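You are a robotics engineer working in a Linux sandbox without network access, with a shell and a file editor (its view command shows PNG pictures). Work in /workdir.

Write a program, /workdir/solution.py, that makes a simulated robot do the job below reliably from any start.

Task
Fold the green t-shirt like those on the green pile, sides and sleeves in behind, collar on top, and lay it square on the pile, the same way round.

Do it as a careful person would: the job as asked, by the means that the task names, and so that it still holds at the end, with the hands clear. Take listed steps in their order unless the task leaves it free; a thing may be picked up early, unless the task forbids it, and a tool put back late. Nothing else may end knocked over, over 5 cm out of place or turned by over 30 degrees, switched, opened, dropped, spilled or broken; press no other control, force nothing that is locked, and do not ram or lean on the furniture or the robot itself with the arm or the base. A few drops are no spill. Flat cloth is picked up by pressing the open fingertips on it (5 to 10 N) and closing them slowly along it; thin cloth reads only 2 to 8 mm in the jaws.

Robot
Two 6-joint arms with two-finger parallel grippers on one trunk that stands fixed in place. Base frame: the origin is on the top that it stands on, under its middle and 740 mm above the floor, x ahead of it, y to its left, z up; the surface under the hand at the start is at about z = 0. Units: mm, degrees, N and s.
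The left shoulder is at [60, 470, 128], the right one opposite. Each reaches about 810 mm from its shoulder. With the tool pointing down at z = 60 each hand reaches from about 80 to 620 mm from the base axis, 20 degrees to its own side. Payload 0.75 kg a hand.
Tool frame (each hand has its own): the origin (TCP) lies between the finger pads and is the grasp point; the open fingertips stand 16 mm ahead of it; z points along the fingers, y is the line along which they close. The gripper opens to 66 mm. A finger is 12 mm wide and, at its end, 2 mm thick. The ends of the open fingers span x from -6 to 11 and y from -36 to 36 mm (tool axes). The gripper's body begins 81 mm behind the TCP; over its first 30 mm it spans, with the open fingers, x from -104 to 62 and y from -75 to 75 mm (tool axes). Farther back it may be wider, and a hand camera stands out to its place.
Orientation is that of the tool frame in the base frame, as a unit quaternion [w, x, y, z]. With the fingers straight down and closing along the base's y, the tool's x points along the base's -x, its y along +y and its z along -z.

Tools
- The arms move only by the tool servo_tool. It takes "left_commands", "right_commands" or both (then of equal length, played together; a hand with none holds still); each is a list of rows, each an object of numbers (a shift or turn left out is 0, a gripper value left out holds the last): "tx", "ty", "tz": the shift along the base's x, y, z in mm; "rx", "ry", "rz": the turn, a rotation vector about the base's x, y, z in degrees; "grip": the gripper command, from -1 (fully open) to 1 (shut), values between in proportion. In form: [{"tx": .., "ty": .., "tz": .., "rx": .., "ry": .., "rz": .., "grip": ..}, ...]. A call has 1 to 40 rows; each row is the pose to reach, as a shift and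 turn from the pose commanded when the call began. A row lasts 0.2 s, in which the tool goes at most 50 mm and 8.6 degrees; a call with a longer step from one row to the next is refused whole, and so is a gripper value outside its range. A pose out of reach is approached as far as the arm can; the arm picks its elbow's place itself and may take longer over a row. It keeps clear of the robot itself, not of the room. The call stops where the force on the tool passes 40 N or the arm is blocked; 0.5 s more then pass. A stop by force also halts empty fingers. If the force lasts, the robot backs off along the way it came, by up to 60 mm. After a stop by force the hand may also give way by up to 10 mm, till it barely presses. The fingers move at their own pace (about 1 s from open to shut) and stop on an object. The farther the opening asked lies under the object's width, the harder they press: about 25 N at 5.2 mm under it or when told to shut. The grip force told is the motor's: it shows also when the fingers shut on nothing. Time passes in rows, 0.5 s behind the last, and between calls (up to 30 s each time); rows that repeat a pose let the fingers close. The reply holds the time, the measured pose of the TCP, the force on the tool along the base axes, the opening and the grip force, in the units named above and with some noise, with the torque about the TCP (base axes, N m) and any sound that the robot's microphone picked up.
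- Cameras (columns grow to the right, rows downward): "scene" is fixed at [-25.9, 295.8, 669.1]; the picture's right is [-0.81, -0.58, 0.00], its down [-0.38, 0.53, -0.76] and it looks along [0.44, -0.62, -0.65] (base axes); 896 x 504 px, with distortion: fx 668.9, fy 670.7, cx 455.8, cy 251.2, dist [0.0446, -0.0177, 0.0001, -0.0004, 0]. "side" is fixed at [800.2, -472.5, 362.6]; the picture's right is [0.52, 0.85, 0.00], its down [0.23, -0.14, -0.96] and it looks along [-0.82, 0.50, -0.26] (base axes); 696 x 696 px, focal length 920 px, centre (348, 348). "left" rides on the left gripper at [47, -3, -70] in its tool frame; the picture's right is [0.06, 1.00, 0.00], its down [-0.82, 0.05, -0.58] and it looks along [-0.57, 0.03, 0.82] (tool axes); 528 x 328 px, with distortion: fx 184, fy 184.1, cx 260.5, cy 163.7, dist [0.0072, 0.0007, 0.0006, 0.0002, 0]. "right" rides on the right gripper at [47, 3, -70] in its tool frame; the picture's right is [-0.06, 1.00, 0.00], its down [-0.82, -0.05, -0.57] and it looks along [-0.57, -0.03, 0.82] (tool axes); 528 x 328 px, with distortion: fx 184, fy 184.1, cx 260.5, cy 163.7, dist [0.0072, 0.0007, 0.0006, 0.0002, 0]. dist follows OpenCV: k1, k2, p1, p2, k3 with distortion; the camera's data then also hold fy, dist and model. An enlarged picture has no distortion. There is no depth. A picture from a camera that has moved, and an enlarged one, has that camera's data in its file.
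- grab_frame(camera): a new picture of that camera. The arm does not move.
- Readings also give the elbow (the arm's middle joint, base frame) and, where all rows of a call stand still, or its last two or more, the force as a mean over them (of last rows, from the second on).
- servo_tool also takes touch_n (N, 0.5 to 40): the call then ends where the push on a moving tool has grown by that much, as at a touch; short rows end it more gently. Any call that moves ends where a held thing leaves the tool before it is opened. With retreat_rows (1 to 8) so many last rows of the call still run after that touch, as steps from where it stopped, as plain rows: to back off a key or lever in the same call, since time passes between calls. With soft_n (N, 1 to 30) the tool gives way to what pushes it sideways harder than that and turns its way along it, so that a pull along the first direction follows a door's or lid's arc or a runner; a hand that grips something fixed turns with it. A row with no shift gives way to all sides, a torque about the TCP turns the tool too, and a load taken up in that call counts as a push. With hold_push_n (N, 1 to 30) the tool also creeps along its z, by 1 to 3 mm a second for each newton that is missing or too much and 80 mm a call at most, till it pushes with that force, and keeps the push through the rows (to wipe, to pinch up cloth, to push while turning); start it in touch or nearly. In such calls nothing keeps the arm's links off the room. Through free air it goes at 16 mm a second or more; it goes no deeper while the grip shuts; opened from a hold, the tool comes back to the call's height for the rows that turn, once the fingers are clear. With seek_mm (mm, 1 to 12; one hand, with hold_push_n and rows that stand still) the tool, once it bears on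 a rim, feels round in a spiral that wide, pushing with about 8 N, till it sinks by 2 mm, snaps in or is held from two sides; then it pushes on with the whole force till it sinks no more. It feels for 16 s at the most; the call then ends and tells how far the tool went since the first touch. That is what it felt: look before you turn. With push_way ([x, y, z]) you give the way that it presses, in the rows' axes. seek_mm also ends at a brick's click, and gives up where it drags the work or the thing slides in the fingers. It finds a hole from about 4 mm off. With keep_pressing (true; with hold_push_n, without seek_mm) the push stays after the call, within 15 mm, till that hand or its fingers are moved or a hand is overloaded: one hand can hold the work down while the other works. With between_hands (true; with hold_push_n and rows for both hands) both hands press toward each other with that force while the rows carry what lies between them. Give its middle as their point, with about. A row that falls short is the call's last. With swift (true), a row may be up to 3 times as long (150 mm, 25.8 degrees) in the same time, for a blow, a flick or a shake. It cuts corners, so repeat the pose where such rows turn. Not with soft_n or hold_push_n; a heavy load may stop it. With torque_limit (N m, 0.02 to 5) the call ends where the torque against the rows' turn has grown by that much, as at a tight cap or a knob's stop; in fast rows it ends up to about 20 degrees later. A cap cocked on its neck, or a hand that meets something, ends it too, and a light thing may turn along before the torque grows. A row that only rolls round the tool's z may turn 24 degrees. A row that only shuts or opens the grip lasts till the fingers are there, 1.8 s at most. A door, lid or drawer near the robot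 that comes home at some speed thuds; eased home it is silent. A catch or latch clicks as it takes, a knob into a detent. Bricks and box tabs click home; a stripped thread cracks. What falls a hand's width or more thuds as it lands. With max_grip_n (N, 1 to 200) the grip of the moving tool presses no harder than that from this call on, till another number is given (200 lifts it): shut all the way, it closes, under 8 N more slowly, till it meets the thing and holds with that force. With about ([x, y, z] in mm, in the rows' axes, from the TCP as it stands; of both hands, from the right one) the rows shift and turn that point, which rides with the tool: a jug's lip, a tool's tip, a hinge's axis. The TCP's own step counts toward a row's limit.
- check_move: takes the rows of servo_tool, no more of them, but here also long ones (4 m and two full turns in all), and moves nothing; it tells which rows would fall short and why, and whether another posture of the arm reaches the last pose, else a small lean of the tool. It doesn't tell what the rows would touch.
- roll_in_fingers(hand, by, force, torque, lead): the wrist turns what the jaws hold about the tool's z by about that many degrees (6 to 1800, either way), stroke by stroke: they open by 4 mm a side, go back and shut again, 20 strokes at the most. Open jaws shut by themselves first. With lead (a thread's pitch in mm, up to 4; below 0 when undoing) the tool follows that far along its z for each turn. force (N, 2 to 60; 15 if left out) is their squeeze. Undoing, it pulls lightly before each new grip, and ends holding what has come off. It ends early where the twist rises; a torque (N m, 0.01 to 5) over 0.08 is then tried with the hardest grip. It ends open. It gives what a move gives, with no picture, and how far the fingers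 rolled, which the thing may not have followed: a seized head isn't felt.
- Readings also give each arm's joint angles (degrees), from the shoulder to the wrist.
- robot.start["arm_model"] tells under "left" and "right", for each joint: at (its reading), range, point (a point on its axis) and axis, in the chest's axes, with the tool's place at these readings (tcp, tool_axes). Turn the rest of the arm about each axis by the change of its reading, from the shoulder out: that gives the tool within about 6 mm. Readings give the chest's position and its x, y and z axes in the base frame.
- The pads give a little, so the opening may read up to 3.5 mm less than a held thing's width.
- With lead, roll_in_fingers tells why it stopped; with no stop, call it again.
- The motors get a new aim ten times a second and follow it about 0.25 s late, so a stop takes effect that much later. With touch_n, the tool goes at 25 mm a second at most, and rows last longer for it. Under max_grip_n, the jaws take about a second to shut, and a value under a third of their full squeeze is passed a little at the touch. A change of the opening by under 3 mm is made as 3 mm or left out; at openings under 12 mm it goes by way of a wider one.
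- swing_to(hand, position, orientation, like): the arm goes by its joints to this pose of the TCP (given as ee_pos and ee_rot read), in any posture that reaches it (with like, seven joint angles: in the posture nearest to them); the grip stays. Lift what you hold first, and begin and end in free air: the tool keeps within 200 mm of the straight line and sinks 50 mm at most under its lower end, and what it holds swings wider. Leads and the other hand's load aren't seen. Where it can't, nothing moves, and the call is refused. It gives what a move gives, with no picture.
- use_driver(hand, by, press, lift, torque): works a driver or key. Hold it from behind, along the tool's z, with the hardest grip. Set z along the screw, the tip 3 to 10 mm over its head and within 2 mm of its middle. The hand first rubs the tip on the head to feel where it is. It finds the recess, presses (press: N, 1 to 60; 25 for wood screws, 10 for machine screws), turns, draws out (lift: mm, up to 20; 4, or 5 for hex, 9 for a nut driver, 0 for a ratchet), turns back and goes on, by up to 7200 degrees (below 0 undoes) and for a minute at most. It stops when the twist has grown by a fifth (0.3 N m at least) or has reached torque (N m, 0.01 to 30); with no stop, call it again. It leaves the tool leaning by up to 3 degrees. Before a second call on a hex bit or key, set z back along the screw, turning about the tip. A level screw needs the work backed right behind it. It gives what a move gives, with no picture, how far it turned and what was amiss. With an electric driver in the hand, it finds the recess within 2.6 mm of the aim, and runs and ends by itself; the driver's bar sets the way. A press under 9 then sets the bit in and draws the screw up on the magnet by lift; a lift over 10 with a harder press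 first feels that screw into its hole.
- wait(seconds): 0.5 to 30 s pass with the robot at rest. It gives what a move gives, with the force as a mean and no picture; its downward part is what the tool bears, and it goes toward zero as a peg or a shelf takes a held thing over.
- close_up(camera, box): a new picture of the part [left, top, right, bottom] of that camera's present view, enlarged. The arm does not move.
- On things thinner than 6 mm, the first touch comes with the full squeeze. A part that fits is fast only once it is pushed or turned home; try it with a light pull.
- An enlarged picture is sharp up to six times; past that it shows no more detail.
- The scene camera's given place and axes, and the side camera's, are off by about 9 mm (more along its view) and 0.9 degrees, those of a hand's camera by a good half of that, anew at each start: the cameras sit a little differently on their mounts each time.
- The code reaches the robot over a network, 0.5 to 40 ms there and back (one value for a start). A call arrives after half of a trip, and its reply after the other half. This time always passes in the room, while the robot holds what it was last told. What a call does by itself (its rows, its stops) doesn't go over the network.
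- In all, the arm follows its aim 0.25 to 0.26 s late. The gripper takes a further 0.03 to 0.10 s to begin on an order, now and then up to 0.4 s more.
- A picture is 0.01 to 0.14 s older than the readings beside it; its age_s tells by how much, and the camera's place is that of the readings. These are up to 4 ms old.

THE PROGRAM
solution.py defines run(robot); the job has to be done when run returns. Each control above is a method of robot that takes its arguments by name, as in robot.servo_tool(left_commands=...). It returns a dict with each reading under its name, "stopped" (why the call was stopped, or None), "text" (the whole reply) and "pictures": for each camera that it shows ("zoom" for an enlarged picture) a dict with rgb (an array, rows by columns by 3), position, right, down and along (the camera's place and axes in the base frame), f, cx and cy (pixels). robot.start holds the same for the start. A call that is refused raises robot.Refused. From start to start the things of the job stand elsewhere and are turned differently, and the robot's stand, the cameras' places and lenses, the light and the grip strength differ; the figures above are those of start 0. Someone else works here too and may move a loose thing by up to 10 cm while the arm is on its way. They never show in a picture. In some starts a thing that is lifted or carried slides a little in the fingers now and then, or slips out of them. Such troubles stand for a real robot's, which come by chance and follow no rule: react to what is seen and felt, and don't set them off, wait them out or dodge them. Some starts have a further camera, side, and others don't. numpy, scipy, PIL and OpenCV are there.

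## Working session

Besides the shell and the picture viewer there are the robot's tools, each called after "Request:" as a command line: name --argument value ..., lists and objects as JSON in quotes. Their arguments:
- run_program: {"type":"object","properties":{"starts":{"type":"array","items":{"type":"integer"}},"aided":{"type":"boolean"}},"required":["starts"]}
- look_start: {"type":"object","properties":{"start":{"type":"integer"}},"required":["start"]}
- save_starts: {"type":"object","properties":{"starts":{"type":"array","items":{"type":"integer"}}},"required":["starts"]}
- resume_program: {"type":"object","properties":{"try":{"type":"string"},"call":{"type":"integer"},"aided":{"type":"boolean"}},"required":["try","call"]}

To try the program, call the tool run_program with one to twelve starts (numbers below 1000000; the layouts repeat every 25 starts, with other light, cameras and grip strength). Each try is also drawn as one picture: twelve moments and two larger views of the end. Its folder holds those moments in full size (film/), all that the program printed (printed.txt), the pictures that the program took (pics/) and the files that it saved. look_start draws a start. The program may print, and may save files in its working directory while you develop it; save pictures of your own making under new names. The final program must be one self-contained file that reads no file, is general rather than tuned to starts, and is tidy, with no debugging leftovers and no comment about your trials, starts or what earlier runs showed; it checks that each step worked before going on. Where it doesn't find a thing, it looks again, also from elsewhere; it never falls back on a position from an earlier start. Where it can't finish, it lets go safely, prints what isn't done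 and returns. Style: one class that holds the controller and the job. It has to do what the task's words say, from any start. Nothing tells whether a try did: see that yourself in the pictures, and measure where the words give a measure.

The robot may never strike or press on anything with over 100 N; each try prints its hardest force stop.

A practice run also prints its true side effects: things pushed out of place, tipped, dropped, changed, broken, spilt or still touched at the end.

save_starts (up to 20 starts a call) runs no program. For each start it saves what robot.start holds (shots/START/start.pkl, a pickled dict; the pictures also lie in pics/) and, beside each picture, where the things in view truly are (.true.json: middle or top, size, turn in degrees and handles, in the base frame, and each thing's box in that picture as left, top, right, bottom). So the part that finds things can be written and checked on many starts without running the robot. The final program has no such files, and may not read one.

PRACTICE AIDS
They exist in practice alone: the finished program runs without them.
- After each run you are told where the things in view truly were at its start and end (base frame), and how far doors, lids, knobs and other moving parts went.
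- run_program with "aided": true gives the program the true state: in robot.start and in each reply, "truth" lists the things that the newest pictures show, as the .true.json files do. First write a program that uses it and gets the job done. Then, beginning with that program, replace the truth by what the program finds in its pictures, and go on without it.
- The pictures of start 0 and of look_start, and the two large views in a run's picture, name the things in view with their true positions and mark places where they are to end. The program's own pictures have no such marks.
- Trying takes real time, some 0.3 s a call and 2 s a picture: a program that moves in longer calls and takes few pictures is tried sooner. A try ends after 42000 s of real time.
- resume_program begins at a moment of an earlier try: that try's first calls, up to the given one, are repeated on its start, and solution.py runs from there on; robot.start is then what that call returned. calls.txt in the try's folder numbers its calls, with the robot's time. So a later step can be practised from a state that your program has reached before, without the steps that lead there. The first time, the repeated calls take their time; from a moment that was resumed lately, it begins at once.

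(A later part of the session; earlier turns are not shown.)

View /workdir/view/m.jpg

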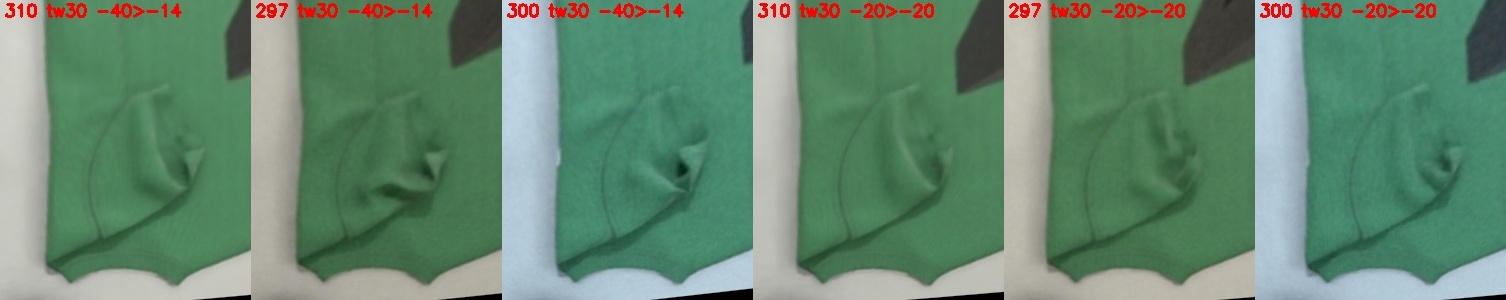

